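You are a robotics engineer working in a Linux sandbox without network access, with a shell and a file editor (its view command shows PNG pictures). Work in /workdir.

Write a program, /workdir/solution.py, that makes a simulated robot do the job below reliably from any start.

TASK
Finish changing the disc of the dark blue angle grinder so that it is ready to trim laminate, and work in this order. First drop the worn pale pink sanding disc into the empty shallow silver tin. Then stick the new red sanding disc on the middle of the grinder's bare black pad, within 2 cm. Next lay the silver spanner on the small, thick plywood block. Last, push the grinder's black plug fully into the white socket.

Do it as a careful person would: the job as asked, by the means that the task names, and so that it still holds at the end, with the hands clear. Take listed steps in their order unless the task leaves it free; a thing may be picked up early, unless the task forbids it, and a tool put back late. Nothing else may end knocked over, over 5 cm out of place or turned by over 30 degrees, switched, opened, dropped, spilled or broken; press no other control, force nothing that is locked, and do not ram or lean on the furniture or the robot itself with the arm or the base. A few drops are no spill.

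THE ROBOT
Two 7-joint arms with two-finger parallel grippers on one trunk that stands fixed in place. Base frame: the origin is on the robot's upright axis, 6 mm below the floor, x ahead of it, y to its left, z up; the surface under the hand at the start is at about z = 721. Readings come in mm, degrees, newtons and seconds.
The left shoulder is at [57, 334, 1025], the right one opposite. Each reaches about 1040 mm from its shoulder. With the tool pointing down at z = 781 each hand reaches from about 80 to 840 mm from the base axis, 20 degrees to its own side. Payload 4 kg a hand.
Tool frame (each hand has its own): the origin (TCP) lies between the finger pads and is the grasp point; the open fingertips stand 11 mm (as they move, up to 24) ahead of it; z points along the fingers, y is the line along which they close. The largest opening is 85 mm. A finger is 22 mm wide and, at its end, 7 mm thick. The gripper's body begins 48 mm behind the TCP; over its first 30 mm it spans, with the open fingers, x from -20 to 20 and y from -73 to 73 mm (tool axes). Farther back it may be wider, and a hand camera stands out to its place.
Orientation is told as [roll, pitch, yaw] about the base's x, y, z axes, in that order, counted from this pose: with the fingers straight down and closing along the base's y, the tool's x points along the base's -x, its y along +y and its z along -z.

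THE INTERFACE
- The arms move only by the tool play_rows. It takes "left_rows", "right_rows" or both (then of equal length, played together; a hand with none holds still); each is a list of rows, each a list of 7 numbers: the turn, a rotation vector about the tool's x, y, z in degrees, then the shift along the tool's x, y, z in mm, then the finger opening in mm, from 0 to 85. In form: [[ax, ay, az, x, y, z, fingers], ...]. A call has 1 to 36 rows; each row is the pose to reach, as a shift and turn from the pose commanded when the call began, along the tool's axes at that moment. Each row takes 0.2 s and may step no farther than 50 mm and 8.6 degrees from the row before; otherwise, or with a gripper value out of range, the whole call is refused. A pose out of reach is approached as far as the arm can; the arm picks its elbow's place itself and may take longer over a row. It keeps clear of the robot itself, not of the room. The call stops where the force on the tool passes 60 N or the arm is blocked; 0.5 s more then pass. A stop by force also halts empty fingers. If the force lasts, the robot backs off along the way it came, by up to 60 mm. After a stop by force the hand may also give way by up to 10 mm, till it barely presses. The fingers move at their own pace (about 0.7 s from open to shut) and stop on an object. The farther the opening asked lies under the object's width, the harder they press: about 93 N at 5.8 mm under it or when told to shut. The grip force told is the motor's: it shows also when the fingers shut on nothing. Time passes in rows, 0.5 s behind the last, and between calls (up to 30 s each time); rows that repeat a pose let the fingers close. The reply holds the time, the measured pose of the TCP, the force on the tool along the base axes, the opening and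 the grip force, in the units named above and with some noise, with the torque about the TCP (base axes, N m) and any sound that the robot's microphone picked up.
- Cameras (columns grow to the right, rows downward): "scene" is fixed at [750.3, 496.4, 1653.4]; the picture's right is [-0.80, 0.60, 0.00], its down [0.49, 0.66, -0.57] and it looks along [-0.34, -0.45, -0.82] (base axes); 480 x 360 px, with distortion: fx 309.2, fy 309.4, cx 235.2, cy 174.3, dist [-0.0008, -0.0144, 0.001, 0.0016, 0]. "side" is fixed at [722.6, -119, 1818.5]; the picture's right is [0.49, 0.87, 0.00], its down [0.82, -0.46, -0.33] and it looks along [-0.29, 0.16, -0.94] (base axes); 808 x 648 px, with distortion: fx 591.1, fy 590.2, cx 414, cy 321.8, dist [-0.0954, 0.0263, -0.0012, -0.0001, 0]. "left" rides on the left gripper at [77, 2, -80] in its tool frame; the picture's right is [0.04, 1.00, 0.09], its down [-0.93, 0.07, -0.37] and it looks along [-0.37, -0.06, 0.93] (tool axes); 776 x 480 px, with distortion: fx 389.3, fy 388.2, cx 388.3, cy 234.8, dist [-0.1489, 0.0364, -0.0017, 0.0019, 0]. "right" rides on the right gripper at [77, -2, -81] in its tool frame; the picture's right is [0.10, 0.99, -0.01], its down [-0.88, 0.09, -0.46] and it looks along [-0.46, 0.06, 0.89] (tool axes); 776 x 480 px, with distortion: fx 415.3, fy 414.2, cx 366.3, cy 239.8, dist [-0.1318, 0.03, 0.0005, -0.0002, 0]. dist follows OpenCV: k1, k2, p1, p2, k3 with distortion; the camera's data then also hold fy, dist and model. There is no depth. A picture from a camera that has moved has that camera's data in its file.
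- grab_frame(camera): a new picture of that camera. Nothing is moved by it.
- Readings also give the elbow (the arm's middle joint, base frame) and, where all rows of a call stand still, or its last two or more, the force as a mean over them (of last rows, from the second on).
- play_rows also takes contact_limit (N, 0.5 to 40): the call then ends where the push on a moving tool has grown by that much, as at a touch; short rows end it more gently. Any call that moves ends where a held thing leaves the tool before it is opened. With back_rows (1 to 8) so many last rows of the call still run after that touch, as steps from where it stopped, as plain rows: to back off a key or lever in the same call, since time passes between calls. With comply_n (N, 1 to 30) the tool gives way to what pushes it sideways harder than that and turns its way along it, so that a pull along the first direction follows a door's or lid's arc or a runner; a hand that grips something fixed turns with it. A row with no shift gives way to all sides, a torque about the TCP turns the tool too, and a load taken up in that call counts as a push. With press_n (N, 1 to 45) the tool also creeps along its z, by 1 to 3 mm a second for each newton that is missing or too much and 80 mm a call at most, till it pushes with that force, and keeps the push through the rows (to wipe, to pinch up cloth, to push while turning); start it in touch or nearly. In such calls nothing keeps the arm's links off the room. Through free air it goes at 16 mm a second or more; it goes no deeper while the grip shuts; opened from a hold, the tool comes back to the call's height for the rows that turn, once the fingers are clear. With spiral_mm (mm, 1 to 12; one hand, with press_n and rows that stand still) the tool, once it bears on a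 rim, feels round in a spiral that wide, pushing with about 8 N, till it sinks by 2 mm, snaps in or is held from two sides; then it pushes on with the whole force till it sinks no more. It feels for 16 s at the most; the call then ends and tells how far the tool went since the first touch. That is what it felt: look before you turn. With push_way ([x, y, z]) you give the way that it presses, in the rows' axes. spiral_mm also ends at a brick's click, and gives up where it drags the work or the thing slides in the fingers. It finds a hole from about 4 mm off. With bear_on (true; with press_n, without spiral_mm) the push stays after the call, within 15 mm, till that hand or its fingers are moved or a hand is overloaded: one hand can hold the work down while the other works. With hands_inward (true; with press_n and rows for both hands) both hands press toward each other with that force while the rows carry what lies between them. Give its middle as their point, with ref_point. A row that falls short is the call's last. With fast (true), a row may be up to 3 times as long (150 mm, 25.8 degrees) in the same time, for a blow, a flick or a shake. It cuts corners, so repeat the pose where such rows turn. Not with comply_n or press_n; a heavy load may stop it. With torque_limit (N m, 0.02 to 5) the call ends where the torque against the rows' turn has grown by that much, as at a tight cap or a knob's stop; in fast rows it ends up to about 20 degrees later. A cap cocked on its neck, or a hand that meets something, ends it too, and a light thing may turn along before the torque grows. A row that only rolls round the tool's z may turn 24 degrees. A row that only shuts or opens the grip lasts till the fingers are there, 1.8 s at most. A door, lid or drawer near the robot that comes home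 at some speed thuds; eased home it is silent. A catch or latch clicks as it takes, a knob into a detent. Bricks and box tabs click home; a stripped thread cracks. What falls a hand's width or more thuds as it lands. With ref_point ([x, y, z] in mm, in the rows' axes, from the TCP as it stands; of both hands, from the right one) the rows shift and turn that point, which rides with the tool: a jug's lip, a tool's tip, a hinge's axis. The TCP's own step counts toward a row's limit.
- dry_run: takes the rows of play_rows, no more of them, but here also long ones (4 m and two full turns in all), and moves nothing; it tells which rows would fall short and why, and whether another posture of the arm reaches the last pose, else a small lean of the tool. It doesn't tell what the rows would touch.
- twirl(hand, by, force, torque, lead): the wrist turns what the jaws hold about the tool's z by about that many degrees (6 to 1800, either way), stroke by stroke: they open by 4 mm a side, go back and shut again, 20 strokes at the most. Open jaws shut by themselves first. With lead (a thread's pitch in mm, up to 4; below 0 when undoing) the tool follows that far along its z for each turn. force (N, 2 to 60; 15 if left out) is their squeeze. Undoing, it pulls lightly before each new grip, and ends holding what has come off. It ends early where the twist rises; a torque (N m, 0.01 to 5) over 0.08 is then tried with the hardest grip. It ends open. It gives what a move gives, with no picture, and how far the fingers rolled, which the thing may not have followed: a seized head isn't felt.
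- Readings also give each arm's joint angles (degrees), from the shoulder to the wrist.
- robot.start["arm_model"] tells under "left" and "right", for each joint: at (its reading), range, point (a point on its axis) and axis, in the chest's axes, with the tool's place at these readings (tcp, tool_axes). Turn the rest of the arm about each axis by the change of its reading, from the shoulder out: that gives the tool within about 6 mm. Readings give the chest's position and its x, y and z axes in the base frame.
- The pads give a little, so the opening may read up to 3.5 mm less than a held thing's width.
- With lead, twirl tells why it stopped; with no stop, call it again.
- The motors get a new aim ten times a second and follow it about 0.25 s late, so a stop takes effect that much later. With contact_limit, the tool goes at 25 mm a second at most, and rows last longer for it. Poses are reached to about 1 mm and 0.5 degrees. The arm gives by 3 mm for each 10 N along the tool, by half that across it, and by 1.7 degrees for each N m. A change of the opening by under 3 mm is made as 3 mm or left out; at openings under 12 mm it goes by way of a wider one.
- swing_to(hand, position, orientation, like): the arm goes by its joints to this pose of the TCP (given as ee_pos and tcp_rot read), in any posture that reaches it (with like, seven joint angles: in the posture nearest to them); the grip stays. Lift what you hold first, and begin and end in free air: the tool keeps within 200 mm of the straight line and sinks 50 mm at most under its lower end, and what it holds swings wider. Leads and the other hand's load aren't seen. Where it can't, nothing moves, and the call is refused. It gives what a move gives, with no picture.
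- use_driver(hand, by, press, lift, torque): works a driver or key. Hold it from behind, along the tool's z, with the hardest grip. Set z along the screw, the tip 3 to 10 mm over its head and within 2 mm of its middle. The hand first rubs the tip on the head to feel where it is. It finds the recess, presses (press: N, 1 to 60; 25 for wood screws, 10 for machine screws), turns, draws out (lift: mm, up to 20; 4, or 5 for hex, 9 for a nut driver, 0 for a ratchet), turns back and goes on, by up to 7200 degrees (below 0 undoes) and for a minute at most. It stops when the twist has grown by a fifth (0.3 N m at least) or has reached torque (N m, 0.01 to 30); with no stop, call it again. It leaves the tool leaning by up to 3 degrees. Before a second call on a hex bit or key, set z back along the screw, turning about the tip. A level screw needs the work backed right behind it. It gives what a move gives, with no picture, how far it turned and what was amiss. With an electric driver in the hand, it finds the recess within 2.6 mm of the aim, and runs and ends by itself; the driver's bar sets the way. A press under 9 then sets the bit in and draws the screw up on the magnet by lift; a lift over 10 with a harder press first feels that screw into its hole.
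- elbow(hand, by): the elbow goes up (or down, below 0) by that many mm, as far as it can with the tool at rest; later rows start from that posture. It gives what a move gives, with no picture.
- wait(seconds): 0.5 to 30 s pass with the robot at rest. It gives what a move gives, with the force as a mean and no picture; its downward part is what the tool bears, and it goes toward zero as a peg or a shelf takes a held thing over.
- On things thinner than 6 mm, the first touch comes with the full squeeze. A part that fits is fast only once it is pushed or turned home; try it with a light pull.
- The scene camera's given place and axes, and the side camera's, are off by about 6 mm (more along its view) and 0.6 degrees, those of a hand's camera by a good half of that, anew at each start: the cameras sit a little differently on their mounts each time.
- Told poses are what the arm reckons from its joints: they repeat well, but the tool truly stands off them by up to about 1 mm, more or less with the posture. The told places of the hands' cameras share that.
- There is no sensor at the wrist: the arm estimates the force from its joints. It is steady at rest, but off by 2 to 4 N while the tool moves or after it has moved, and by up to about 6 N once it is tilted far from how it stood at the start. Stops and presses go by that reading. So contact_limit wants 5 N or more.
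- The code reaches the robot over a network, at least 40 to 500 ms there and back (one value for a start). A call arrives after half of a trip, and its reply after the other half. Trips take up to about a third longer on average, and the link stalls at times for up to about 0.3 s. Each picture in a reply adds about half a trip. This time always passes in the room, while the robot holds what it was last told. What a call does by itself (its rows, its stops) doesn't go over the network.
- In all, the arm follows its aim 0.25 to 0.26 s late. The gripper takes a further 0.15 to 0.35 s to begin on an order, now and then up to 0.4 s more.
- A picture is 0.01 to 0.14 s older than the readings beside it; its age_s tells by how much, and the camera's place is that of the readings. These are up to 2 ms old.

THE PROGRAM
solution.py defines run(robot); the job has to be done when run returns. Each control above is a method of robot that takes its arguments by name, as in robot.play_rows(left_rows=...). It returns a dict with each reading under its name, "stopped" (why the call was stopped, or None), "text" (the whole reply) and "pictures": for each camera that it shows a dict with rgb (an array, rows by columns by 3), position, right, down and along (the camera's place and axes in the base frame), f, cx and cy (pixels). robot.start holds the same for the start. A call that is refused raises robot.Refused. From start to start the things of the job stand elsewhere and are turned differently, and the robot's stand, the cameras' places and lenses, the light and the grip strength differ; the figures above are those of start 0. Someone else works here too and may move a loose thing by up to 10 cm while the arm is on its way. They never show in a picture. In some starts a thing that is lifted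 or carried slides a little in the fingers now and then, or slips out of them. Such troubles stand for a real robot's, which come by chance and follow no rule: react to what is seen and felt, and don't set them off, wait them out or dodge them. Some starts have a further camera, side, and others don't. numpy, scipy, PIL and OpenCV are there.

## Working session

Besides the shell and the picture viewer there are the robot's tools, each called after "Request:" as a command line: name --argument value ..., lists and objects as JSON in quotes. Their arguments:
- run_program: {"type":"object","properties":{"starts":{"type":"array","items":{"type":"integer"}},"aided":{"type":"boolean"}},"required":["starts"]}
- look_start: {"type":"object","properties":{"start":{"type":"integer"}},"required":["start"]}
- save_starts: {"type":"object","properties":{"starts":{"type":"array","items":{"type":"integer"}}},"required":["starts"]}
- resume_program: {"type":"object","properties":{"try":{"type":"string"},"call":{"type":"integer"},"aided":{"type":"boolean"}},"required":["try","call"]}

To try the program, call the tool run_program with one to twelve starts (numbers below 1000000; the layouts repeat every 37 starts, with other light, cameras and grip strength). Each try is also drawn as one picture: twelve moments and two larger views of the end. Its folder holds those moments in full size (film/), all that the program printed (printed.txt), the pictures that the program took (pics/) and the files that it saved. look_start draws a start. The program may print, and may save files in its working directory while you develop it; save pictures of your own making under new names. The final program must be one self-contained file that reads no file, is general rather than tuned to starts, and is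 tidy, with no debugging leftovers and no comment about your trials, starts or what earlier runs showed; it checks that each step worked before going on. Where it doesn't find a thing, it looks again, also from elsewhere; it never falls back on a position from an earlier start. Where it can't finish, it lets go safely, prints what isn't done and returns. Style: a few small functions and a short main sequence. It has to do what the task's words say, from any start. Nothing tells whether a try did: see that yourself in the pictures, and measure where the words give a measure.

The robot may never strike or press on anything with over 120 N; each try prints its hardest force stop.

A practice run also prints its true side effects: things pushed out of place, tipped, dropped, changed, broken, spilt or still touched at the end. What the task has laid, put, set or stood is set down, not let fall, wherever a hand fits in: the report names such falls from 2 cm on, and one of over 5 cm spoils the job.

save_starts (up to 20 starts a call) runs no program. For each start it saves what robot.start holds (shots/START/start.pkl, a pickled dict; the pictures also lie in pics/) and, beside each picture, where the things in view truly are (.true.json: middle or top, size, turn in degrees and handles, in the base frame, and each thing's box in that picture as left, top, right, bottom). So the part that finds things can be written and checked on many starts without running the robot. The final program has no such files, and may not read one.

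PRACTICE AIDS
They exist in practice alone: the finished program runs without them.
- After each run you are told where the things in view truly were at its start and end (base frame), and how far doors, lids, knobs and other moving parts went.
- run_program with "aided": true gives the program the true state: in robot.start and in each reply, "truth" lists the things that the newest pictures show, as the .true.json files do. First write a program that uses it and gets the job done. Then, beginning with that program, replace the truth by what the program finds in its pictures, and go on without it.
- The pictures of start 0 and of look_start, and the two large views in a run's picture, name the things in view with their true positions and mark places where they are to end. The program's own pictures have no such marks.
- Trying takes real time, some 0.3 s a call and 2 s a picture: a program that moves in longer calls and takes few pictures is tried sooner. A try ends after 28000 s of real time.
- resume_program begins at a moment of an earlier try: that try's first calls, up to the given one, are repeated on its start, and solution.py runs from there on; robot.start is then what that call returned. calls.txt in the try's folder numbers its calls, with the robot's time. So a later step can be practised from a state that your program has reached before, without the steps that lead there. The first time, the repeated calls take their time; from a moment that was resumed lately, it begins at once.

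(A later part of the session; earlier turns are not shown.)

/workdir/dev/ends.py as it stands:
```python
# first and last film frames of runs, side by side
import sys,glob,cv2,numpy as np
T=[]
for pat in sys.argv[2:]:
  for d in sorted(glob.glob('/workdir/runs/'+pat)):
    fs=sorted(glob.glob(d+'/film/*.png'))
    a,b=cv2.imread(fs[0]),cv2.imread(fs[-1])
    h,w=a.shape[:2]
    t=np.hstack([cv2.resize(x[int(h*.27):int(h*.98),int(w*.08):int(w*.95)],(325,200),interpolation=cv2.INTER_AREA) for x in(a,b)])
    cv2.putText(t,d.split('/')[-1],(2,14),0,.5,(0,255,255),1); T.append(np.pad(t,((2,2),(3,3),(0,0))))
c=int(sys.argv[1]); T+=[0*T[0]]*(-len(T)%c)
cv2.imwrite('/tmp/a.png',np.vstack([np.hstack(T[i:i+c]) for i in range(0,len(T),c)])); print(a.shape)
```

```bash
cd /workdir; cat src/f_steps.py
```

```text
# ---------------------------------------------------------------- handling

HOVER = 18.0    # from this height the fingertips feel their way down, mm
DRAW = 14.0     # how much deeper the second hold on a disc is, mm


def edge_on(arm, place, way, pitch):
    """The pose with the fingers one above the other, pointing along a bearing and down by pitch."""
    return pose_at(place, way + 90 * arm.side, 90 - pitch, way)


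def downward(arm, place, *yaws, rolls=(0, -10, 10, -20, 20)):
    """Poses that stand the fingertips on a place, either way round, upright or leaning, each with its cost."""
    for yaw, half_turn, pitch, roll in itertools.product(yaws, (0, 180), range(-48, 49, 12), rolls):
        axes = turn(UP * (yaw + half_turn)) @ turn([roll, 0, 0]) @ turn([0, pitch, 0]) @ FINGERS_DOWN
        tips = place + np.abs(axes[2]) @ [11, arm.width / 2 + 6, 0] * UP
        pose = by_point(pose_from(tips, axes, arm.side * 130))
        yield 1.5 * abs(pitch) + 2.5 * abs(roll) + abs(pose[5] - arm.pose[5]) / 40, pose


def hovering(choices, extra=0):
    return [(cost + extra, [shifted(pose, 90 * UP), shifted(pose, HOVER * UP)]) for cost, pose in choices]


def land(arm, low):
    """Feel for the surface under a hovering pose, more firmly if noise in the force stops the tool too soon."""
    for force in (6, 8, 10):
        touched = arm.touch(low, force) or arm.touch(shifted(low, -(HOVER + 12) * UP), force)
        log("land", touched, round(low[2] - HOVER - arm.pose[2], 1))
        if arm.load and arm.width < 0.4:
            raise Trouble(f"the {arm.load.kind.name} slipped out")
        if touched and abs(low[2] - HOVER - arm.pose[2]) < 10:
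            return
    raise Trouble("the fingers did not land where they should")


def reach_over(shop, arm, place, shift, *yaws, **limits):
    """Bring the shut fingertips above a place from which they are to move on by shift; give the three poses."""
    arm.grip(0)
    return shop.travel(arm, [(cost, [shifted(pose, 60 * UP), pose, shifted(pose, shift)])
                             for cost, pose in downward(arm, place, *yaws)], **limits)


def centred(thing, arm):
    """A thing in the tool's frame, once the fingers have shut on it."""
    load = thing.into_tool(arm.pose)
    return load._replace(place=load.place * [1, 0, 1])


def grasp(arm, load, least, most):
    arm.taken_from = arm.opening
    arm.grip(0)
    if not least < arm.width < most:
        raise Trouble(f"the fingers missed the {load.kind.name}")
    arm.load, arm.taken_at = load, arm.pose


def release(shop, arm, opening):
    shop.things[arm.load.kind] = arm.load.from_tool(arm.pose)
    arm.load = None
    arm.grip(opening)


# ------------------------------------------------------------------- discs

def take_disc(shop, arm, kind):
    """Pinch the disc where it overhangs, tipping it up about its far edge; draw it out and take a deeper hold."""
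    def plan(disc):
        under = [post for post in shop.obstacles(arm, kind) if abs(post[3] - disc.place[2]) < 10]
        for way, pitch in itertools.product(range(-80, 91, 10), (5, 10, 14)):
            edge = disc.place - disc.radius * heading(way)
            depth = min(14, gaps(edge + np.outer([-11, 0, 11], heading(way + 90)), under).min() - 1.5)
            if depth > 5:
                rise = (2 * disc.radius - depth) * np.sin(np.radians(pitch)) + 2
                pinch = by_point(edge_on(arm, edge + depth * heading(way), way, pitch), [0, arm.side * rise, TIP])
                before = shifted(pinch, -45 * heading(way))
                yield 12 * (14 - depth) + 3 * pitch, [shifted(before, 110 * UP), before, pinch, shifted(pinch, 60 * UP)]

    _, before, pinch, lifted = shop.approach(arm, kind, plan, 45)
    disc, way = shop.things[kind], unit((pinch - before)[:3])
    arm.opening = opening = 2 * (by_point(pinch, -TIP * UP)[2] - disc.place[2]) + 20
    arm.go(before)
    arm.go(pinch, step=8)
    far_edge = (disc.place + disc.radius * way - pinch[:3]) @ axes_of(pinch)[:, 2]
    load = disc._replace(place=(far_edge - disc.radius) * UP, axes=turn([90, 0, 0]))
    grasp(arm, load, 0.4, 5)
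    arm.go(shifted(pinch, -DRAW * way), step=5)
    release(shop, arm, opening - 8)
    arm.go(pinch, step=5)
    grasp(arm, load._replace(place=load.place - DRAW * UP), 0.4, 5)
    arm.go(lifted, step=12)


def drop_disc(shop, arm):
    """Stand the disc steeply in the tin, near its far wall, and let it fall flat."""
    def plan(tin):
        for way, pitch in itertools.product(range(-75, 76, 15), (60, 50)):
            edge = np.r_[tin.place[:2], shop.bench + 17] + (tin.radius - 20) * heading(way)
            pose = by_point(edge_on(arm, edge, way, pitch), arm.load.place + arm.load.radius * UP)
            yield abs(way) / 10 + 2 * (60 - pitch), [shifted(pose, 65 * UP), pose]

    above, low = shop.approach(arm, TIN, plan)
    if arm.touch(low) or not has_stayed(shop.things[TIN], [shop.look(arm)]):
        arm.go(above)
        if apart(shop.things[TIN], shop.inspect(arm, TIN)) > 5:
            raise Trouble("the tin has been moved")
        above, low = shop.travel(arm, plan(shop.things[TIN]))
        arm.touch(low)
    release(shop, arm, 40)
    arm.go(above)


def in_tin(shop, arm, disc):
    if apart(disc, shop.things[TIN]) > 130 or disc.place[2] > shop.bench + 35:
        return False
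    return apart(disc, shop.recheck(arm, TIN)) < 35


def lay_disc(shop, arm):
    """Set the disc's far edge on the pad, open the fingers and tip them till its near edge slides off the lower one."""
    radius, opening = arm.load.radius, 40

    def plan(pad):
        for way, pitch, steep, aside in itertools.product(range(-70, 51, 10), (25, 32, 40), (58, 48), (0, 60)):
            far = pad.place + (radius - max(2, pitch - 30)) * heading(way)
            landed = by_point(edge_on(arm, far + 6 * UP, way, pitch), arm.load.place + radius * UP)
            near = pad.place - (radius - 8) * heading(way)
            tipped = by_point(edge_on(arm, near + 10 * UP, way, steep), [0, arm.side * opening / 2, TIP])
            out, rise = shifted(tipped, -30 * heading(way)), 70 * UP + aside * heading(way + 90 * arm.side)
            yield (abs(way + 10) / 4 + pitch - 25 + 5 * (58 - steep) + aside / 6,
                   [shifted(landed, rise), landed, tipped, out, shifted(out, rise + 30 * UP)])

    above, landed, tipped, out, away = shop.approach(arm, PAD, plan)
    log("lay", "pitch %.0f steep %.0f" % (90 - np.hypot(*landed[3:5]), 90 - np.hypot(*tipped[3:5])))
    arm.go(landed + (above - landed) / 6, step=20)
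    arm.go(landed, step=4)
    release(shop, arm, opening)
    arm.go(*np.linspace(landed, tipped, 12), out, step=4)
    arm.go(away)


def on_pad(shop, arm, disc):
    pad = shop.things[PAD]
    log("on pad", (disc.place - pad.place).round(1))
    return apart(disc, pad) < pad.radius and abs(disc.place[2] - pad.place[2]) < 12


def nudge_disc(shop, arm):
    """Push the disc's overhanging edge in with the shut fingertips, stopping just short of the pad."""
    disc, pad = shop.things[NEW], shop.things[PAD]
    way = bearing(pad.place - disc.place)
    above, start, end = reach_over(shop, arm, disc.place - (disc.radius + 26) * heading(way) - 9 * UP,
                                   (apart(disc, pad) + 13) * heading(way), way, but=(NEW, PAD))
    arm.go(start, step=12)
    arm.touch(end, 8)
    arm.go(start, above, step=12)


def centre_disc(shop, arm):
    """Nudge the disc to the middle. Where the pad's rim still shows as before, the grinder has slid along."""
    pad = shop.things[PAD]
    disc = laid = shop.things[NEW]
    with contextlib.suppress(NoWay):
        for _ in range(3):
            if apart(disc, pad) > 12:
                nudge_disc(shop, arm)
                disc = shop.inspect(arm, NEW)
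    dragged = rim_under(disc, [pad._replace(place=pad.place + disc.place - laid.place)], shop.views)
    log("centred", round(apart(disc, pad)), round(apart(disc, dragged)), round(dragged.support, 2))
    if apart(disc, dragged if dragged.support > 0.28 else pad) > 19.5:
        raise Trouble("the disc is not in the middle of the pad")


def press_disc(shop, arm):
    """Press the disc's middle firmly onto the pad with the shut fingertips."""
    arm.grip(0)
    above, low = shop.travel(arm, hovering(downward(arm, shop.things[NEW].place, 0, 60, 120)))
    land(arm, low)
    arm.go(shifted(arm.pose, 1.5 * UP))
    arm.press(35, [arm.pose] * 10)
    log("pressed", arm.pose - low)
    arm.go(above)


# ----------------------------------------------------------------- spanner

def room(shop, arm, points):
    """How far points beside the spanner are from all that stands higher than it."""
    return gaps(points, [post for post in shop.obstacles(arm) if post[3] > shop.things[SPANNER].place[2] + 3]).min(-1)


def spanner_pushes(shop, arm, least_gain):
    """Pushes at the spanner's middle, near an end or endways: how much nearer and more in the open
    each would leave it, its bearing, its length and where it starts."""
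    def merit(middle):
        up_the_arm = UP + 0.5 * unit(arm.pivots[1] - middle)
        beside, *overhead = room(shop, arm, middle + np.outer([0, 120, 200, 280], up_the_arm))
        return 3 * min(beside, 50) + 1.5 * min(*overhead, 90) - np.linalg.norm(middle[:2])

    spanner, spots = shop.things[SPANNER], np.linspace(-75, 75, 7)
    line = spanner.place + np.outer(spots, spanner.axes[:, 0])
    pushes = [(0, 0), (0, 180), *itertools.product((0, -55, 55), (90, -90))]
    for (lever, aslant), far in itertools.product(pushes, (45, 80)):
        way, run_up = bearing(spanner.axes[:, 0]) + aslant, 30 if aslant % 180 else 106
        start = spanner.place + spanner.scale * (lever * spanner.axes[:, 0] - run_up * heading(way))
        moved = line + np.outer((3000 + lever * spots) / (3000 + lever ** 2), far * heading(way))
        before, after = room(shop, arm, [line, moved])
        gain = merit(moved[3]) - merit(line[3])
        free = room(shop, arm, start) > 16 and (after > np.minimum(before - 5, 15)).all()
        if free and gain > least_gain and spanner.place[2] < shop.bench + 12:
            yield gain, way, far + 10, start


def push_spanner(shop, arm):
    """Push the spanner to a better place with the shut fingertips, less choosy each time; tell whether it could."""
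    shop.spanner_budget += 50
    pushes = spanner_pushes(shop, arm, max(90 - shop.spanner_budget / 2.5, -20))
    for gain, way, far, start in sorted(pushes, key=lambda push: -push[0]):
        with contextlib.suppress(NoWay):
            above, low, _ = reach_over(shop, arm, start + (HOVER - SPANNER.height) * UP, far * heading(way),
                                       way, way + 90, budget=shop.spanner_budget + gain - 30)
            log("push", np.round(start), (far * heading(way)).round(), "gain", round(gain))
            land(arm, low)
            arm.go(shifted(arm.pose, 1.5 * UP))
            arm.touch(shifted(arm.pose, far * heading(way)), 8)
            arm.go(above)
            return True
    return False


def take_spanner(shop, arm, kind):
    """Feel for the bench with the fingers astride the shank, then shut them."""
    def plan(spanner):
        for along in (0, -25, 25, -45, 45):
            spot = spanner.place + along * spanner.axes[:, 0] - SPANNER.height * UP
            if room(shop, arm, spot) > 28:
                yield from hovering(downward(arm, spot, bearing(spanner.axes[:, 0]), rolls=(0, -3, 3)), abs(along))

    above, low = shop.approach(arm, kind, plan, 32, shop.spanner_budget)
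    land(arm, low)
    grasp(arm, centred(shop.things[kind], arm), 2, 24)
    arm.go(above, step=15)


def lay_spanner(shop, arm):
    """Set the spanner down on the middle of the block, if possible level and along it."""
    def holds(block):
        for aslant, roll, pitch in itertools.product(range(0, 360, 15), (0, -12, 12, -24, 24), (0, -7, 7)):
            axes = block.axes @ turn([0, 0, aslant]) @ turn([roll, pitch, 0]) @ arm.load.axes.T
            pose = pose_from(block.place + (SPANNER.height + abs(pitch) / 2) * UP, axes, arm.side * 130)
            cost = abs(wrap(aslant, 180)) / 3 + 2 * abs(roll) + 4 * abs(pitch) + abs(pose[5] - arm.pose[5]) / 15
            yield cost, by_point(pose, arm.load.place)

    above, low = shop.approach(arm, BLOCK, lambda block: hovering(holds(block)))
    land(arm, low)
    arm.go(shifted(arm.pose, 1.5 * UP))
    release(shop, arm, 35)
    arm.go(above)


def on_block(shop, arm, spanner):
    if apart(spanner, shop.things[BLOCK]) > 130 or spanner.place[2] < shop.bench + 12:
        return False
    block = shop.recheck(arm, BLOCK)
    log("on block", ((spanner.place - block.place) @ block.axes).round(1))
    return (np.abs((spanner.place - block.place) @ block.axes[:, :2]) < np.multiply([40, 25], block.scale)).all()


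# -------------------------------------------------------------------- plug

def over_socket(socket, load, pose):
    """Tool poses that hold the plug's pins just above the holes, each with how far it twists the cord."""
    for flip in (1, -1):
        axes = socket.axes * [flip, flip, 1] @ load.axes.T
        over = by_point(pose_from(socket.place + (30 * load.scale + 7) * UP, axes, pose[5]), load.place)
        yield abs(over[5] - pose[5]), over


def take_plug(shop, arm, kind):
    """Grip the plug across its width, in such a way that the arm can also bring it upright over the socket."""
    def plan(plug):
        pitches, rolls = (0, -15, 15, -30, 30, -45, 45), (0, -12, 12, -24, 24)
        for half_turn, pitch, roll in itertools.product((0, 180), pitches, rolls):
            axes = plug.axes @ turn([0, roll, 0]) @ turn([pitch, 0, 0]) @ turn([0, 0, 90 + half_turn]) @ FINGERS_DOWN
            tips = plug.place + (11 * abs(heading(pitch)[1]) - 7 * plug.scale) / heading(pitch)[0] * -axes[:, 2]
            pose = by_point(pose_from(tips, axes, arm.side * 130))
            back, lifted = shifted(pose, -45 * axes[:, 2]), at_height(pose, shop.bench + 170)
            for twist, over in over_socket(shop.things[SOCKET], plug.into_tool(pose), pose):
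                cost = abs(pitch) + 2 * abs(roll) + twist / 4 + np.linalg.norm(pose[3:5]) / 2
                yield cost, [shifted(back, 70 * UP), back, pose, lifted, shifted(over, 60 * UP), over]

    if apart(shop.things[kind], shop.things[SOCKET]) > 60:
        shop.inspect(arm, SOCKET)
    _, back, pose, lifted, _, _ = shop.approach(arm, kind, plan, 50 * shop.scale)
    arm.go(back, step=20)
    arm.touch(pose)
    plug = shop.things[kind]
    grasp(arm, centred(plug, arm), 29 * plug.scale, 43 * plug.scale)
    arm.go(lifted, step=15)
    while shop.snags:
        unhook_cord(shop, arm, shop.snags.pop())


def unhook_cord(shop, arm, stand):
    """Carry the plug high over a tin and round its far side, so that the cord comes off it."""
    way = stand.place + [[0, 0, 170], [80, -30, 170], [30, -140, 170]]
    with contextlib.suppress(NoWay):
        arm.go(*shop.travel(arm, [(1 - lean, [np.r_[place, arm.pose[3:] * [lean, lean, 1]] for place in way])
                                  for lean in (1, 0)]), step=20)


def as_held(arm):
    """The plug in the tool's frame. The grip turns a skewed one flat, and the opening tells how far."""
    plug = arm.load
    skew = np.degrees(np.cross(plug.axes[:, 0], [0, np.sign(plug.axes[1, 0]), 0]))
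    left_over = 3.2 * max(arm.width / plug.scale - 35, 0) / (np.linalg.norm(skew) + 0.1)
    log("as held", skew.round(1), arm.width, round(plug.scale, 3), round(left_over, 2))
    return plug._replace(axes=turn(skew * max(1 - left_over, 0)) @ plug.axes)


def rocking(arm, over):
    """Poses that straighten the plug about its pins and then rock it round a little."""
    pins = arm.load.place - 20 * arm.load.axes[:, 2]
    leans = 4 * np.sin(np.linspace(-1, np.pi, 36)).clip(0)[:, None] * heading(30 * np.arange(36))
    return [by_point(np.r_[by_point(arm.pose, -pins)[:3], over[3:] + lean], pins) for lean in leans]


def insert(arm, over):
    """Feel the pins into the holes and push till the plug snaps home; tell whether they went in."""
    arm.go(over, step=10)
    arm.go(over)
    reply = arm.press(15, [arm.pose] * 5, spiral_mm=7)
    snap = reply.get("heard")
    log("spiral", (arm.pose - over).round(1))
    if reply["stopped"] or over[2] - arm.pose[2] > 11:
        snap = arm.press(45, [arm.pose] * 12).get("heard") or snap
        log("press", (arm.pose - over).round(1))
    if not snap and over[2] - arm.pose[2] > 13:
        snap = arm.press(45, rocking(arm, over)).get("heard")
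        log("rock", (arm.pose - over).round(1))
        snap = snap or arm.press(45, [arm.pose] * 14, comply_n=3).get("heard")
        log("comply", (arm.pose - over).round(1))
    if not snap:
        if over[2] - arm.pose[2] < 17:
            arm.go(at_height(arm.pose, over[2]), step=10)
            return False
        arm.play([shifted(arm.pose, -4 * UP)] * 4)
        log("TROUBLE", "no snap")
    arm.press(2, [arm.pose] * 4)
    return True


def push_plug(shop, arm):
    """Insert the plug as it is held, or else tipped either way, since it may have turned between the fingers."""
    for tilt in (0, -9, 9):
        plug = as_held(arm)
        overs = over_socket(shop.things[SOCKET], plug._replace(axes=turn([0, tilt, 0]) @ plug.axes), arm.pose)
        above, over = shop.travel(arm, [(twist, [shifted(over, 40 * UP), over]) for twist, over in overs])
        log("in hand", shop.look(arm) and 0, arm.load.from_tool(arm.pose).place.round(1))
        if insert(arm, over):
            release(shop, arm, 60)
            return arm.go(shifted(above, 40 * UP))
        arm.go(above)
    put_back(shop, arm)
    raise Trouble("the pins did not find the holes")


def in_socket(shop, arm, plug):
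    off = plug.place - shop.things[SOCKET].place
    log("in socket", off.round(1), plug.axes[:, 2].round(2))
    return np.linalg.norm(off[:2]) < 5 and off[2] < 15.3 * plug.scale


# ----------------------------------------------------------------- the job

def put_back(shop, arm):
    """Set the load down where it was taken."""
    pose = arm.taken_at
    if np.abs(at_height(arm.pose - pose, 0)).max() > 5:
        shop.travel(arm, [(0, [shifted(pose, 70 * UP)])])
    arm.touch(pose)
    release(shop, arm, arm.taken_from + 8)
    away = by_point(pose, 45 * UP)
    arm.haven = shifted(away, 70 * UP)
    arm.go(away, arm.haven, step=15)


def back_off(shop, arm):
    """After trouble: note a lost load, free the fingers and return to free air."""
    if arm.load:
        arm.grip(0)
        if arm.width < 0.4:
            release(shop, arm, 45)
    else:
        arm.grip(np.clip(arm.width + 5, 45, WIDE))
    if arm.haven is not None:
        arm.go(arm.haven, step=15)


def recover(shop, arm, kind, trouble):
    """Get ready for another try; give the arm that is to make it."""
    back_off(shop, arm)
    if not isinstance(trouble, NoWay):
        return arm
    if arm.load:
        put_back(shop, arm)
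    return arm if kind is SPANNER and push_spanner(shop, arm) else shop.other(arm)


def bring(shop, arm, kind, take, put, arrived):
    """Take a thing and put it in its place, till it is seen there; give the arm that saw it."""
    why = None
    for tries_left in range(8, -1, -1):
        try:
            if why:
                arm, why = recover(shop, arm, kind, why), None
            if not arm.load:
                shop.park(shop.other(arm))
                if arrived(shop, arm, shop.inspect(arm, kind)):
                    return arm
                if not tries_left:
                    break
                take(shop, arm, kind)
            put(shop, arm)
        except (Trouble, shop.robot.Refused) as trouble:
            why = trouble
            log("TROUBLE", kind.name, why)
    back_off(shop, arm)
    raise Trouble(why or f"the {kind.name} did not get there")


def bin_worn_disc(shop):
    far = np.linalg.norm((shop.things[TIN].place - shop.left.pivots[1])[:2]) > 820
    bring(shop, shop.right if far else shop.left, WORN, take_disc, drop_disc, in_tin)


def fit_new_disc(shop):
    arm = bring(shop, shop.left, NEW, take_disc, lay_disc, on_pad)
    centre_disc(shop, arm)
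    press_disc(shop, arm)


def put_spanner_away(shop):
    shop.park(shop.left)
    bring(shop, shop.left, SPANNER, take_spanner, lay_spanner, on_block)


def plug_in(shop):
    bring(shop, shop.right, PLUG, take_plug, push_plug, in_socket)


def stand_clear(shop):
    for arm in shop.arms:
        with contextlib.suppress(Trouble, shop.robot.Refused):
            if arm.load:
                put_back(shop, arm)
            if shop.things:
                shop.park(arm)


STEPS = [("finding the things", Shop.survey), ("worn disc into the tin", bin_worn_disc),
         ("new disc onto the pad", fit_new_disc), ("spanner onto the block", put_spanner_away),
         ("plug into the socket", plug_in)]


def run(robot):
    shop = Shop(robot)
    for index, (_, step) in enumerate(STEPS):
        try:
            step(shop)
        except Exception as trouble:
            print(f"Not done: {', '.join(name for name, _ in STEPS[index:])} ({trouble}).")
            break
    stand_clear(shop)
```

```bash
cd /workdir; for d in runs/07[04]_* runs/069_*; do echo -n "$d: "; grep -E "in socket|no snap|as held| press \[| rock \[| spiral \[|comply \[" $d/log.txt 2>/dev/null| tail -5 | sed -E 's/^ *[0-9]+ c[0-9]+ p[0-9]+ //' | tr '\n' '|' ; echo; done | cut -c1-330; ls runs/074_start171; cat runs/074_start171/calls.txt | sed -n 176,186p | cut -c1-300
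```

```text
runs/070_start173: 
runs/070_start174: 
runs/070_start175: 
runs/070_start176: 
runs/070_start177: 
runs/070_start178: 
runs/070_start179: 
runs/070_start180: 
runs/070_start181: 
runs/070_start182: 
runs/070_start183: 
runs/070_start184: 
runs/074_start160: in socket [ 13.1 170.7 -10.7] [-0.22  0.09  0.97]|as held [-0.1  0.   0.3] 34.4 0.992 0.0|spiral [  0.3   0.3 -19.2  -0.    0.1  -0.1]|press [  0.1  -0.  -24.1  -0.2  -0.1  -0.3]|in socket [ 0.   0.  12.3] [0.   0.01 1.  ]|
runs/074_start161: in socket [ -2.8 239.3 -12.2] [-0.3   0.08  0.95]|as held [-0.2  0.   0.3] 38.7 1.12 0.0|spiral [ -1.2   0.7 -24.2  -0.8  -0.2   0.8]|press [ -1.1   0.2 -25.7  -0.8  -0.4   0.6]|in socket [ 0.   0.2 15.3] [-0.   -0.01  1.  ]|
runs/074_start162: in socket [ 28.5 312.5  -9.9] [ 0.02 -0.03  1.  ]|as held [12.   0.  -0.3] 37.2 1.015 0.44|spiral [  1.   -0.1 -17.1   0.5   0.3  -0.3]|press [  0.3  -0.5 -21.9   1.3  -0.2  -0.6]|in socket [ 0.1  0.3 13.4] [-0.01  0.01  1.  ]|
runs/074_start163: in socket [65.6 84.9 -8.6] [0.14 0.05 0.99]|as held [0.1 0.  0.2] 33.9 0.968 0.08|spiral [  0.2  -0.  -21.4  -1.2  -0.8   0.8]|press [ -0.1   0.2 -22.3  -1.4  -0.9   0.9]|in socket [ 0.2  0.  13.2] [-0.01  0.    1.  ]|
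runs/074_start164: in socket [-26.  196.3 -15. ] [-0.51 -0.07  0.85]|as held [-0.3  0.  -0.3] 33.5 0.974 0.0|spiral [  1.1   0.3 -21.7  -1.2   1.    0.1]|press [  1.    0.2 -23.   -1.    1.6   0. ]|in socket [ 0.3  0.4 13.1] [ 0.01 -0.    1.  ]|
runs/074_start165: in socket [ 54.2 330.   -9.3] [-0.   -0.07  1.  ]|as held [-11.9  -0.   -0.2] 37.7 0.997 0.75|spiral [  0.6  -0.1 -23.4  -2.    0.5  -0.7]|press [  0.6   0.  -23.8  -1.2   0.4  -0.7]|in socket [ 0.2  0.4 12.9] [0.   0.02 1.  ]|
runs/074_start166: in socket [149.2 210.  -10.5] [ 0.01 -0.03  1.  ]|as held [0.1 0.  0.1] 37.4 1.077 0.0|spiral [  0.4   0.  -25.    0.4  -0.1  -1.1]|press [  1.7   0.2 -31.   -0.1  -0.7  -0.7]|in socket [ 0.5  0.  15.8] [0.03 0.01 1.  ]|
runs/074_start167: in socket [ 61.  135.8 -11. ] [ 0.08 -0.02  1.  ]|as held [ 0.1  0.  -0. ] 38.8 1.113 0.0|spiral [  0.1   0.7 -24.6  -0.1  -0.    0. ]|press [ -0.1   0.4 -25.6  -0.1  -0.3   0. ]|in socket [ 0.   0.6 15. ] [-0.   -0.01  1.  ]|
runs/074_start168: in socket [ 72.9 218.4  -8.3] [ 0.02 -0.02  1.  ]|as held [11.9  0.  -0. ] 36.7 0.982 0.63|spiral [  0.   -0.6 -22.    1.4   0.3   0.7]|press [  0.   -0.6 -22.1   1.4   0.2   0.7]|in socket [ 0.2  0.  13.7] [-0.    0.04  1.  ]|
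runs/074_start169: in socket [ 25.2 148.7 -10.1] [0.01 0.02 1.  ]|as held [-0. -0. -0.] 33.3 0.964 0.0|spiral [  0.3   1.  -16.7  -0.3   0.5  -0.6]|press [ -0.1   0.6 -22.5   0.2  -0.   -0.6]|in socket [ 0.2  0.4 13.2] [-0.    0.02  1.  ]|
runs/074_start170: in socket [ 90.1 169.8 -10.6] [ 0.   -0.03  1.  ]|as held [0.2 0.  0.1] 39.2 1.11 3.94|spiral [  0.4   0.5 -19.5  -0.3  -0.5  -1.1]|press [  0.5  -0.2 -22.8   0.1  -1.4  -1. ]|in socket [ 0.3 -0.  15.3] [0.02 0.02 1.  ]|
runs/074_start171: press [  0.7   0.1 -19.9  -2.9   1.4  -0.3]|rock [ -0.4  -1.1 -20.8   0.8   0.7   0.1]|comply [ -0.5  -1.1 -20.8   0.7   0.4   0.1]|TROUBLE no snap|in socket [-0.  -0.1 14.4] [-0.    0.03  1.  ]|
runs/069_start148: 
runs/069_start149: 
runs/069_start150: 
runs/069_start151: 
runs/069_start152: 
runs/069_start153: 
runs/069_start154: 
runs/069_start155: 
runs/069_start156: 
runs/069_start157: 
runs/069_start158: 
runs/069_start159: 
calls.txt
film
film.png
log.txt
meta.pkl
pics
printed.txt
solution.py
176 463.0 s grab_frame
177 465.1 s play_rows
178 466.1 s play_rows
179 470.7 s play_rows
180 474.0 s play_rows
181 482.2 s play_rows
182 485.8 s play_rows
183 487.5 s play_rows
184 489.1 s play_rows
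185 491.2 s play_rows
186 492.6 s play_rows
```

```bash
cd /workdir; python3 dev/ends.py 3 '074*'
```

```text
(400, 640, 3)
```

View /tmp/a.png

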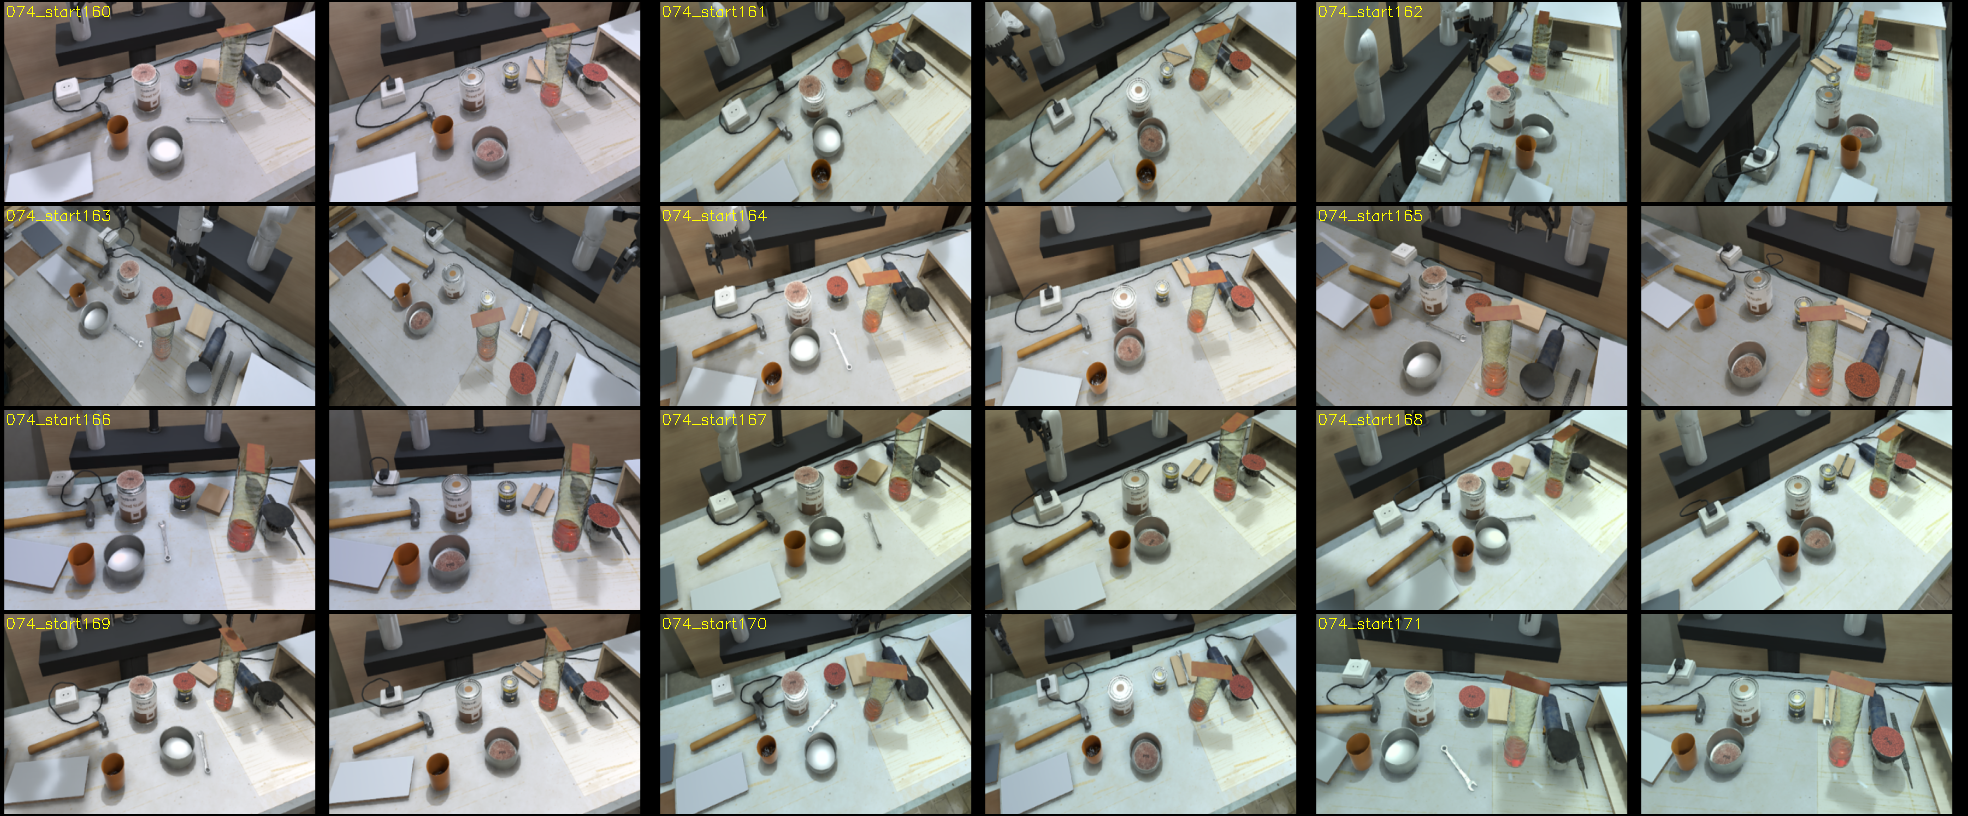

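```bash
cd /workdir; cat dev/resume.py; cat src/a_arm.py; tail -12 runs/074_start171/calls.txt
```

```text
# resume.py RUN_START PIC body.txt : builds a solution.py with restore(robot) giving the Shop as at that picture
from lab import *
import subprocess
r,i,body=sys.argv[1],int(sys.argv[2]),sys.argv[3]
S=meta(r); p=S[i]
L=lambda x:x.tolist() if hasattr(x,'tolist') else [L(a) for a in x] if isinstance(x,(tuple,list)) else x
err={q['hand']:L(q['err']) for q in S if q['bench']}
T=p['truth']; stands=p.get('stands') or {k:(top(T[n]),np.eye(3),T[n]['size'][0]/98,0) for k,n in(('worn disc','wood stain tin'),('new disc','small wax polish tin')) if n in T}
open('/tmp/res.txt','w').write(f'''

def restore(robot):
    K={{k.name:k for k in globals().values() if isinstance(k,Kind)}}
    mk=lambda n,t: Thing(K[n],np.array(t[0]),np.array(t[1]),t[2],t[3])
    shop=Shop(robot); shop.bench={float(p['bench'])}
    shop.things={{K[n]:mk(n,t) for n,t in {({n:L(t) for n,t in p['things'].items()})}.items()}}
    shop.stands={{K[n]:mk(n,t) for n,t in {({n:L(t) for n,t in stands.items()})}.items()}}
    shop.scale=shop.things[PAD].scale
    for a in shop.arms:
        a.camera_error=np.array({err}.get(a.hand,[0]*6)); st={({h:L(v) for h,v in p['arms'].items()})}[a.hand]
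        a.pose[5]=st[0][5]+wrap(a.pose[5]-st[0][5]); a.opening=min(85,a.width)
        if st[2]: a.load=mk(st[3],st[2]); a.taken_at=np.array(st[5]); a.opening=0
    return shop
'''+open(body).read())
subprocess.run(['python3','build.py','/tmp/res.txt'])
"""Change the grinder's disc, lay the spanner on the block and plug the grinder in.

Things are found by their outlines and colours in the hand cameras' pictures, moves are
planned round what was found, and each step is checked by another look.
"""
import contextlib
import copy
import itertools
from collections import namedtuple
from dataclasses import dataclass

import cv2
import numpy as np
from scipy import ndimage, optimize
from scipy.spatial.transform import Rotation

UP = np.array([0.0, 0.0, 1.0])
FINGERS_DOWN = np.diag([-1.0, 1.0, -1.0])
WIDE = 85.0     # largest opening of the fingers, mm
TIP = 24.0      # nearly shut fingertips stand this far ahead of the TCP
ELBOW_OUT = [-30, 28, -75, 85, 28, 90, 135]
AMPLE = 1500    # a budget that allows for awkward routes
BLOCKED = 1e4   # the cost of a route that cannot be taken
TRANSIT = 4     # so many legs of a route lead to above its goal


class Trouble(Exception):
    """A step did not work."""


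class NoWay(Trouble):
    """An arm cannot get where it should."""


class Unseen(Trouble):
    """The pictures do not show a thing."""


# ---------------------------------------------------------------- geometry
# A pose is [x, y, z, lean_x, lean_y, yaw]: the tool points down, is turned by
# yaw about the vertical and then leaned by a level rotation vector (degrees).

def unit(v):
    return v / np.linalg.norm(v, axis=-1, keepdims=True)


def heading(angle):
    angle = np.radians(angle)
    return np.stack([np.cos(angle), np.sin(angle), 0 * angle], -1)


def bearing(v):
    return np.degrees(np.arctan2(v[1], v[0]))


def wrap(angle, period=360):
    return (angle + period / 2) % period - period / 2


def turn(vector):
    return Rotation.from_rotvec(vector, degrees=True).as_matrix()


def turn_of(matrix):
    return Rotation.from_matrix(matrix).as_rotvec(degrees=True)


def axes_of(pose):
    return turn(pose[..., 3:] * [1, 1, 0]) @ turn(pose[..., 3:] * UP) @ FINGERS_DOWN


def pose_at(place, yaw=0.0, lean=0.0, toward=0.0):
    """The pose whose fingers lean out of the vertical toward a bearing."""
    return np.r_[place, lean * heading(toward - 90)[:2], yaw]


def pose_from(place, axes, near_yaw):
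    pose = pose_at(place, 0, np.degrees(np.arccos(np.clip(-axes[2, 2], -1, 1))), bearing(axes[:, 2]))
    yaw = bearing(turn(pose[3:]).T @ axes[:, 1]) - 90
    return np.r_[pose[:5], near_yaw + wrap(yaw - near_yaw)]


def shifted(pose, by):
    return np.r_[pose[:3] + by, pose[3:]]


def at_height(pose, z):
    return np.r_[pose[:2], z, pose[3:]]


def by_point(pose, point=TIP * UP):
    """The pose that has a point of the tool, such as its fingertips, where this one has the TCP."""
    return shifted(pose, -axes_of(pose) @ point)


def gaps(points, posts):
    """Distances from points to posts, which are upright cylinders [x, y, foot, top, radius]."""
    points, (x, y, foot, top, radius) = np.float32(points), np.float32(posts).T
    aside = np.sqrt((points[..., :1] - x) ** 2 + (points[..., 1:2] - y) ** 2) - radius
    above = np.maximum(points[..., 2:] - top, foot - points[..., 2:])
    return np.sqrt(aside.clip(0) ** 2 + above.clip(0) ** 2) + np.maximum(aside, above).clip(None, 0)


# -------------------------------------------------------------------- arms

class Arm:
    """One arm: its readings, its moves and a model that foresees them."""

    def __init__(self, robot, hand):
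        self.robot, self.hand = robot, hand
        self.side = 1 if hand == "left" else -1
        model = robot.start["arm_model"][hand]
        chest, origin = np.array(robot.start["chest axes"]), np.array(robot.start["chest position"])
        self.zero, self.limits = np.array(model["at"]), np.array(model["range"]).T
        self.pivots, self.hinges = model["point"] @ chest + origin, unit(model["axis"] @ chest)
        self.zero_tcp, self.zero_axes = model["tcp"] @ chest + origin, turn(turn_of((model["tool_axes"] @ chest).T))
        self.pose, self.opening = np.zeros(6), WIDE
        self.haven = None       # the last pose in free air
        self.load = None        # the thing held, in the tool's frame
        self.taken_at = None    # the pose in which it was gripped
        self.taken_from = WIDE  # the opening from which the fingers shut on it
        self.camera_error = np.zeros(6)
        self.read(robot.start)

    def read(self, reply):
        axes = Rotation.from_euler("xyz", reply[self.hand + "_tcp_rot"], degrees=True).as_matrix() @ FINGERS_DOWN
        self.pose = pose_from(reply[self.hand + "_ee_pos"], axes, self.pose[5])
        self.joints = np.array(reply[self.hand + "_joint angles"])
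        self.width = reply[self.hand + "_width"]
        return reply

    def play(self, poses, **options):
        poses, axes = np.array(poses), axes_of(self.pose)
        rows = np.c_[turn_of(axes.T @ axes_of(poses)), (poses[:, :3] - self.pose[:3]) @ axes,
                     np.full(len(poses), self.opening)]
        reply = self.robot.play_rows(**{self.hand + "_rows": rows.tolist()}, **options)
        self.pose = (self.pose + poses[-1]) / 2
        return self.read(reply)

    def steps(self, poses, step):
        rows = [self.pose]
        for pose in poses:
            way = pose - rows[-1]
            count = max(np.linalg.norm(way[:3]) / step, (np.linalg.norm(way[3:5]) + abs(way[5])) / 8)
            rows += list(np.linspace(rows[-1], pose, int(count) + 2)[1:])
        return rows[1:]

    def go(self, *poses, step=35):
        """Move through the poses in free air."""
        rows = self.steps(poses, step)
        for first in range(0, len(rows), 36):
            stop = self.play(rows[first:first + 36])["stopped"]
            if stop:
                raise Trouble(stop)

    def grip(self, opening):
        self.opening = opening
        self.play([self.pose] * 3)

    def touch(self, pose, force=6):
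        """Creep toward a pose till the tool meets something; tell whether it did."""
        step = max(2, np.linalg.norm((pose - self.pose)[:3]) / 35)
        return bool(self.play(self.steps([pose], step), contact_limit=force)["stopped"])

    def press(self, force, poses, **options):
        """Go through the poses while pushing straight down."""
        return self.play(poses, press_n=force, push_way=(-UP @ axes_of(self.pose)).tolist(), **options)

    def forward(self, joints):
        """Tool places and axes, and the joints' points and axes, for rows of joint angles."""
        axes, shift, points, hinges = np.tile(np.eye(3), (len(joints), 1, 1)), 0, [], []
        for angle, pivot, hinge in zip((joints - self.zero).T, self.pivots, self.hinges):
            points.append(axes @ pivot + shift)
            hinges.append(axes @ hinge)
            axes = axes @ turn(angle[:, None] * hinge)
            shift = points[-1] - axes @ pivot
        return axes @ self.zero_tcp + shift, axes @ self.zero_axes, np.stack(points, 1), np.stack(hinges, 1)

    def follow(self, joints, poses):
        """The least change of the joints that reaches the nearby poses, and what is left over."""
        goal = axes_of(poses)
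        for _ in range(3):
            place, axes, points, hinges = self.forward(joints)
            miss = np.c_[(poses[:, :3] - place) / 300, np.radians(turn_of(goal @ axes.mT))]
            rates = np.concatenate([np.cross(hinges, place[:, None] - points) / 300, hinges], 2)
            change = rates @ np.linalg.solve(rates.mT @ rates + 1e-3 * np.eye(6), miss[..., None])
            joints = np.clip(joints + np.degrees(change[..., 0]).clip(-20, 20), *self.limits)
        return joints, points, 300 * np.linalg.norm(miss, axis=1)

    def balls(self, poses, points, loaded=False):
        """Hand, camera, forearm and load as balls: their centres at each pose, and their radii."""
        jaw = self.width / 2
        half = np.array([[6, jaw + 3, 18, 6], [-6, jaw + 3, 18, 6], [0, jaw + 6, -5, 12], [0, jaw + 16, -30, 16],
                         [0, 45 + jaw / 4, -62 - jaw / 4, 20], [0, 8, -95, 40], [-40, 8, -97, 22], [55, 25, -150, 30]])
        middle = [[0, 0, -145, 46], [0, 0, -200, 48], [0, 0, -255, 48], [77, 0, -90, 28]]
        balls = np.r_[half, half * [1, -1, 1, 1], middle]
        if loaded and self.load:
            balls = np.r_[balls, np.insert(self.load.outline()[0][::4], 3, 6, axis=1)]
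        forearm = np.linspace(points[:, 5], points[:, 3], 4, axis=1)
        return (np.concatenate([poses[:, None, :3] + balls[:, :3] @ axes_of(poses).mT, forearm], 1),
                np.r_[balls[:, 3], [55] * 4])

    def posts(self):
        centres, radii = self.balls(self.pose[None], self.forward(self.joints[None])[2])
        return np.c_[centres[0, :, :2], centres[0, :, 2] - radii, centres[0, :, 2] + radii, radii].tolist()

    def rate(self, routes, posts, skip=0):
        """What it costs to follow each route, but for its first legs: more near posts and the joints' limits,
        BLOCKED beyond them. An upper arm that comes upright costs too, since the shoulder may flip there."""
        joints, last = np.tile(self.joints, (len(routes), 1)), self.pose
        gap = play = slant = np.inf
        for leg, goal in enumerate(routes.swapaxes(0, 1)):
            count = int(np.abs((goal - last) / [35, 35, 35, 10, 10, 15]).max()) + 2
            for poses in np.linspace(last, goal, count):
                joints, points, miss = self.follow(joints, poses)
                if leg < skip:
                    continue
                centres, radii = self.balls(poses, points, leg <= TRANSIT)
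                at_start = (20 - np.abs(poses - self.pose).max(1) / 3).clip(0) * (leg < TRANSIT)
                nearest = (gaps(centres, posts) - radii[:, None]).min(1)
                gap = np.minimum(gap, nearest + at_start[:, None] - 10 * (leg < TRANSIT))
                room = np.c_[joints - self.limits[0], self.limits[1] - joints, joints[:, 3] - 8]
                play, slant = np.minimum(play, room.min(1) - miss + at_start), np.minimum(slant, np.abs(joints[:, 1]))
            last = goal
        cost = ((20 - gap).clip(0) ** 2).sum(1) / 6 + 3 * (12 - play).clip(0) + 5 * (10 - slant).clip(0)
        self.debug = gap, play  # log
        return cost + BLOCKED * ((gap.min(1) < -3) | (play < (-5 if skip else 0.5)))

    def transits(self, goal, heights, sidesteps=(0,), lanes=(580, 500, 440, 380), turns=([0, 0], [0, 1], [1, 1])):
        """Ways to get above a goal: straight, or along a lane across the bench, turning before, on or after it."""
        for z in heights:
            start, end = (at_height(pose, max(pose[2], z)) for pose in (self.pose, goal))
            yield [start, start, end, end]
            for x, aside, lean, yaws in itertools.product(lanes, sidesteps, (1, 0), turns):
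                lane = np.array([start, end]) * [0, 1, 1, lean, lean, 1] + [x, aside, 0, 0, 0, 0]
                lane[:, 5] = lane[yaws, 5]
                yield [start, *lane, end]

    def best_route(self, poses, posts, heights):
        for sidesteps in ([0], [-100, 100]):
            routes = np.array([[*transit, *poses] for transit in self.transits(poses[0], heights, sidesteps)])
            lengths = np.linalg.norm(np.diff(np.insert(routes, 0, self.pose, axis=1), axis=1), axis=2).sum(1)
            costs = self.rate(routes, posts) + (lengths - lengths.min()) / 40
            if costs.min() < BLOCKED:
                break
        self.note = "gap %.0f (%d) play %.0f" % (self.debug[0][costs.argmin()].min(), self.debug[0][costs.argmin()].argmin(), self.debug[1][costs.argmin()])  # log
        return routes[costs.argmin()], costs.min()

    def choose(self, options, posts, bench, budget):
        """Of options (cost, poses) the cheapest that can be done within the budget: the way to it, and its poses."""
        options = list(options)
        if not options:
            raise NoWay("there is no hold for the fingers")
        costs, goals = map(np.array, zip(*options))
        drafts = np.array([[*transit, *poses] for poses in goals
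                           for transit in self.transits(poses[0], [0], lanes=[540], turns=[[0, 1]])])
        hopes = costs + self.rate(drafts, posts, TRANSIT).reshape(len(goals), -1).min(1)
        best, least = None, budget
        while hopes.min() < least:
            index = hopes.argmin()
            route, cost = self.best_route(goals[index], posts, (bench + 100, bench + 180, bench + 270, 1130))
            if costs[index] + cost < least:
                best, least = route, costs[index] + cost
                note = self.note  # log
            hopes += 20 + 40 * (np.abs(goals[:, 0, 5] - goals[index, 0, 5]) < 15)
            hopes[index] = BLOCKED
        if best is None:
            raise NoWay(f"the {self.hand} arm has no free way there")
        log("choose", self.hand, best[TRANSIT].round(), "cost %.0f" % least, note)
        return np.split(best, [TRANSIT])

    def unwind(self, *poses):
        """Swing into the posture with the elbow up and out, at the first of the poses that allows it."""
        for pose in poses:
            angles = Rotation.from_matrix(axes_of(pose) @ FINGERS_DOWN).as_euler("xyz", degrees=True)
            with contextlib.suppress(self.robot.Refused):
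                reply = self.robot.swing_to(hand=self.hand, position=pose[:3].tolist(), orientation=angles.tolist(),
                                            like=ELBOW_OUT)
                self.pose = pose
                return self.read(reply)
186 492.6 s play_rows
187 494.5 s play_rows
188 500.2 s play_rows
189 500.6 s grab_frame
190 505.7 s play_rows
191 506.1 s grab_frame
192 510.5 s play_rows
193 510.9 s grab_frame
194 515.6 s play_rows
195 515.9 s grab_frame
196 520.8 s play_rows
197 523.6 s swing_to
```

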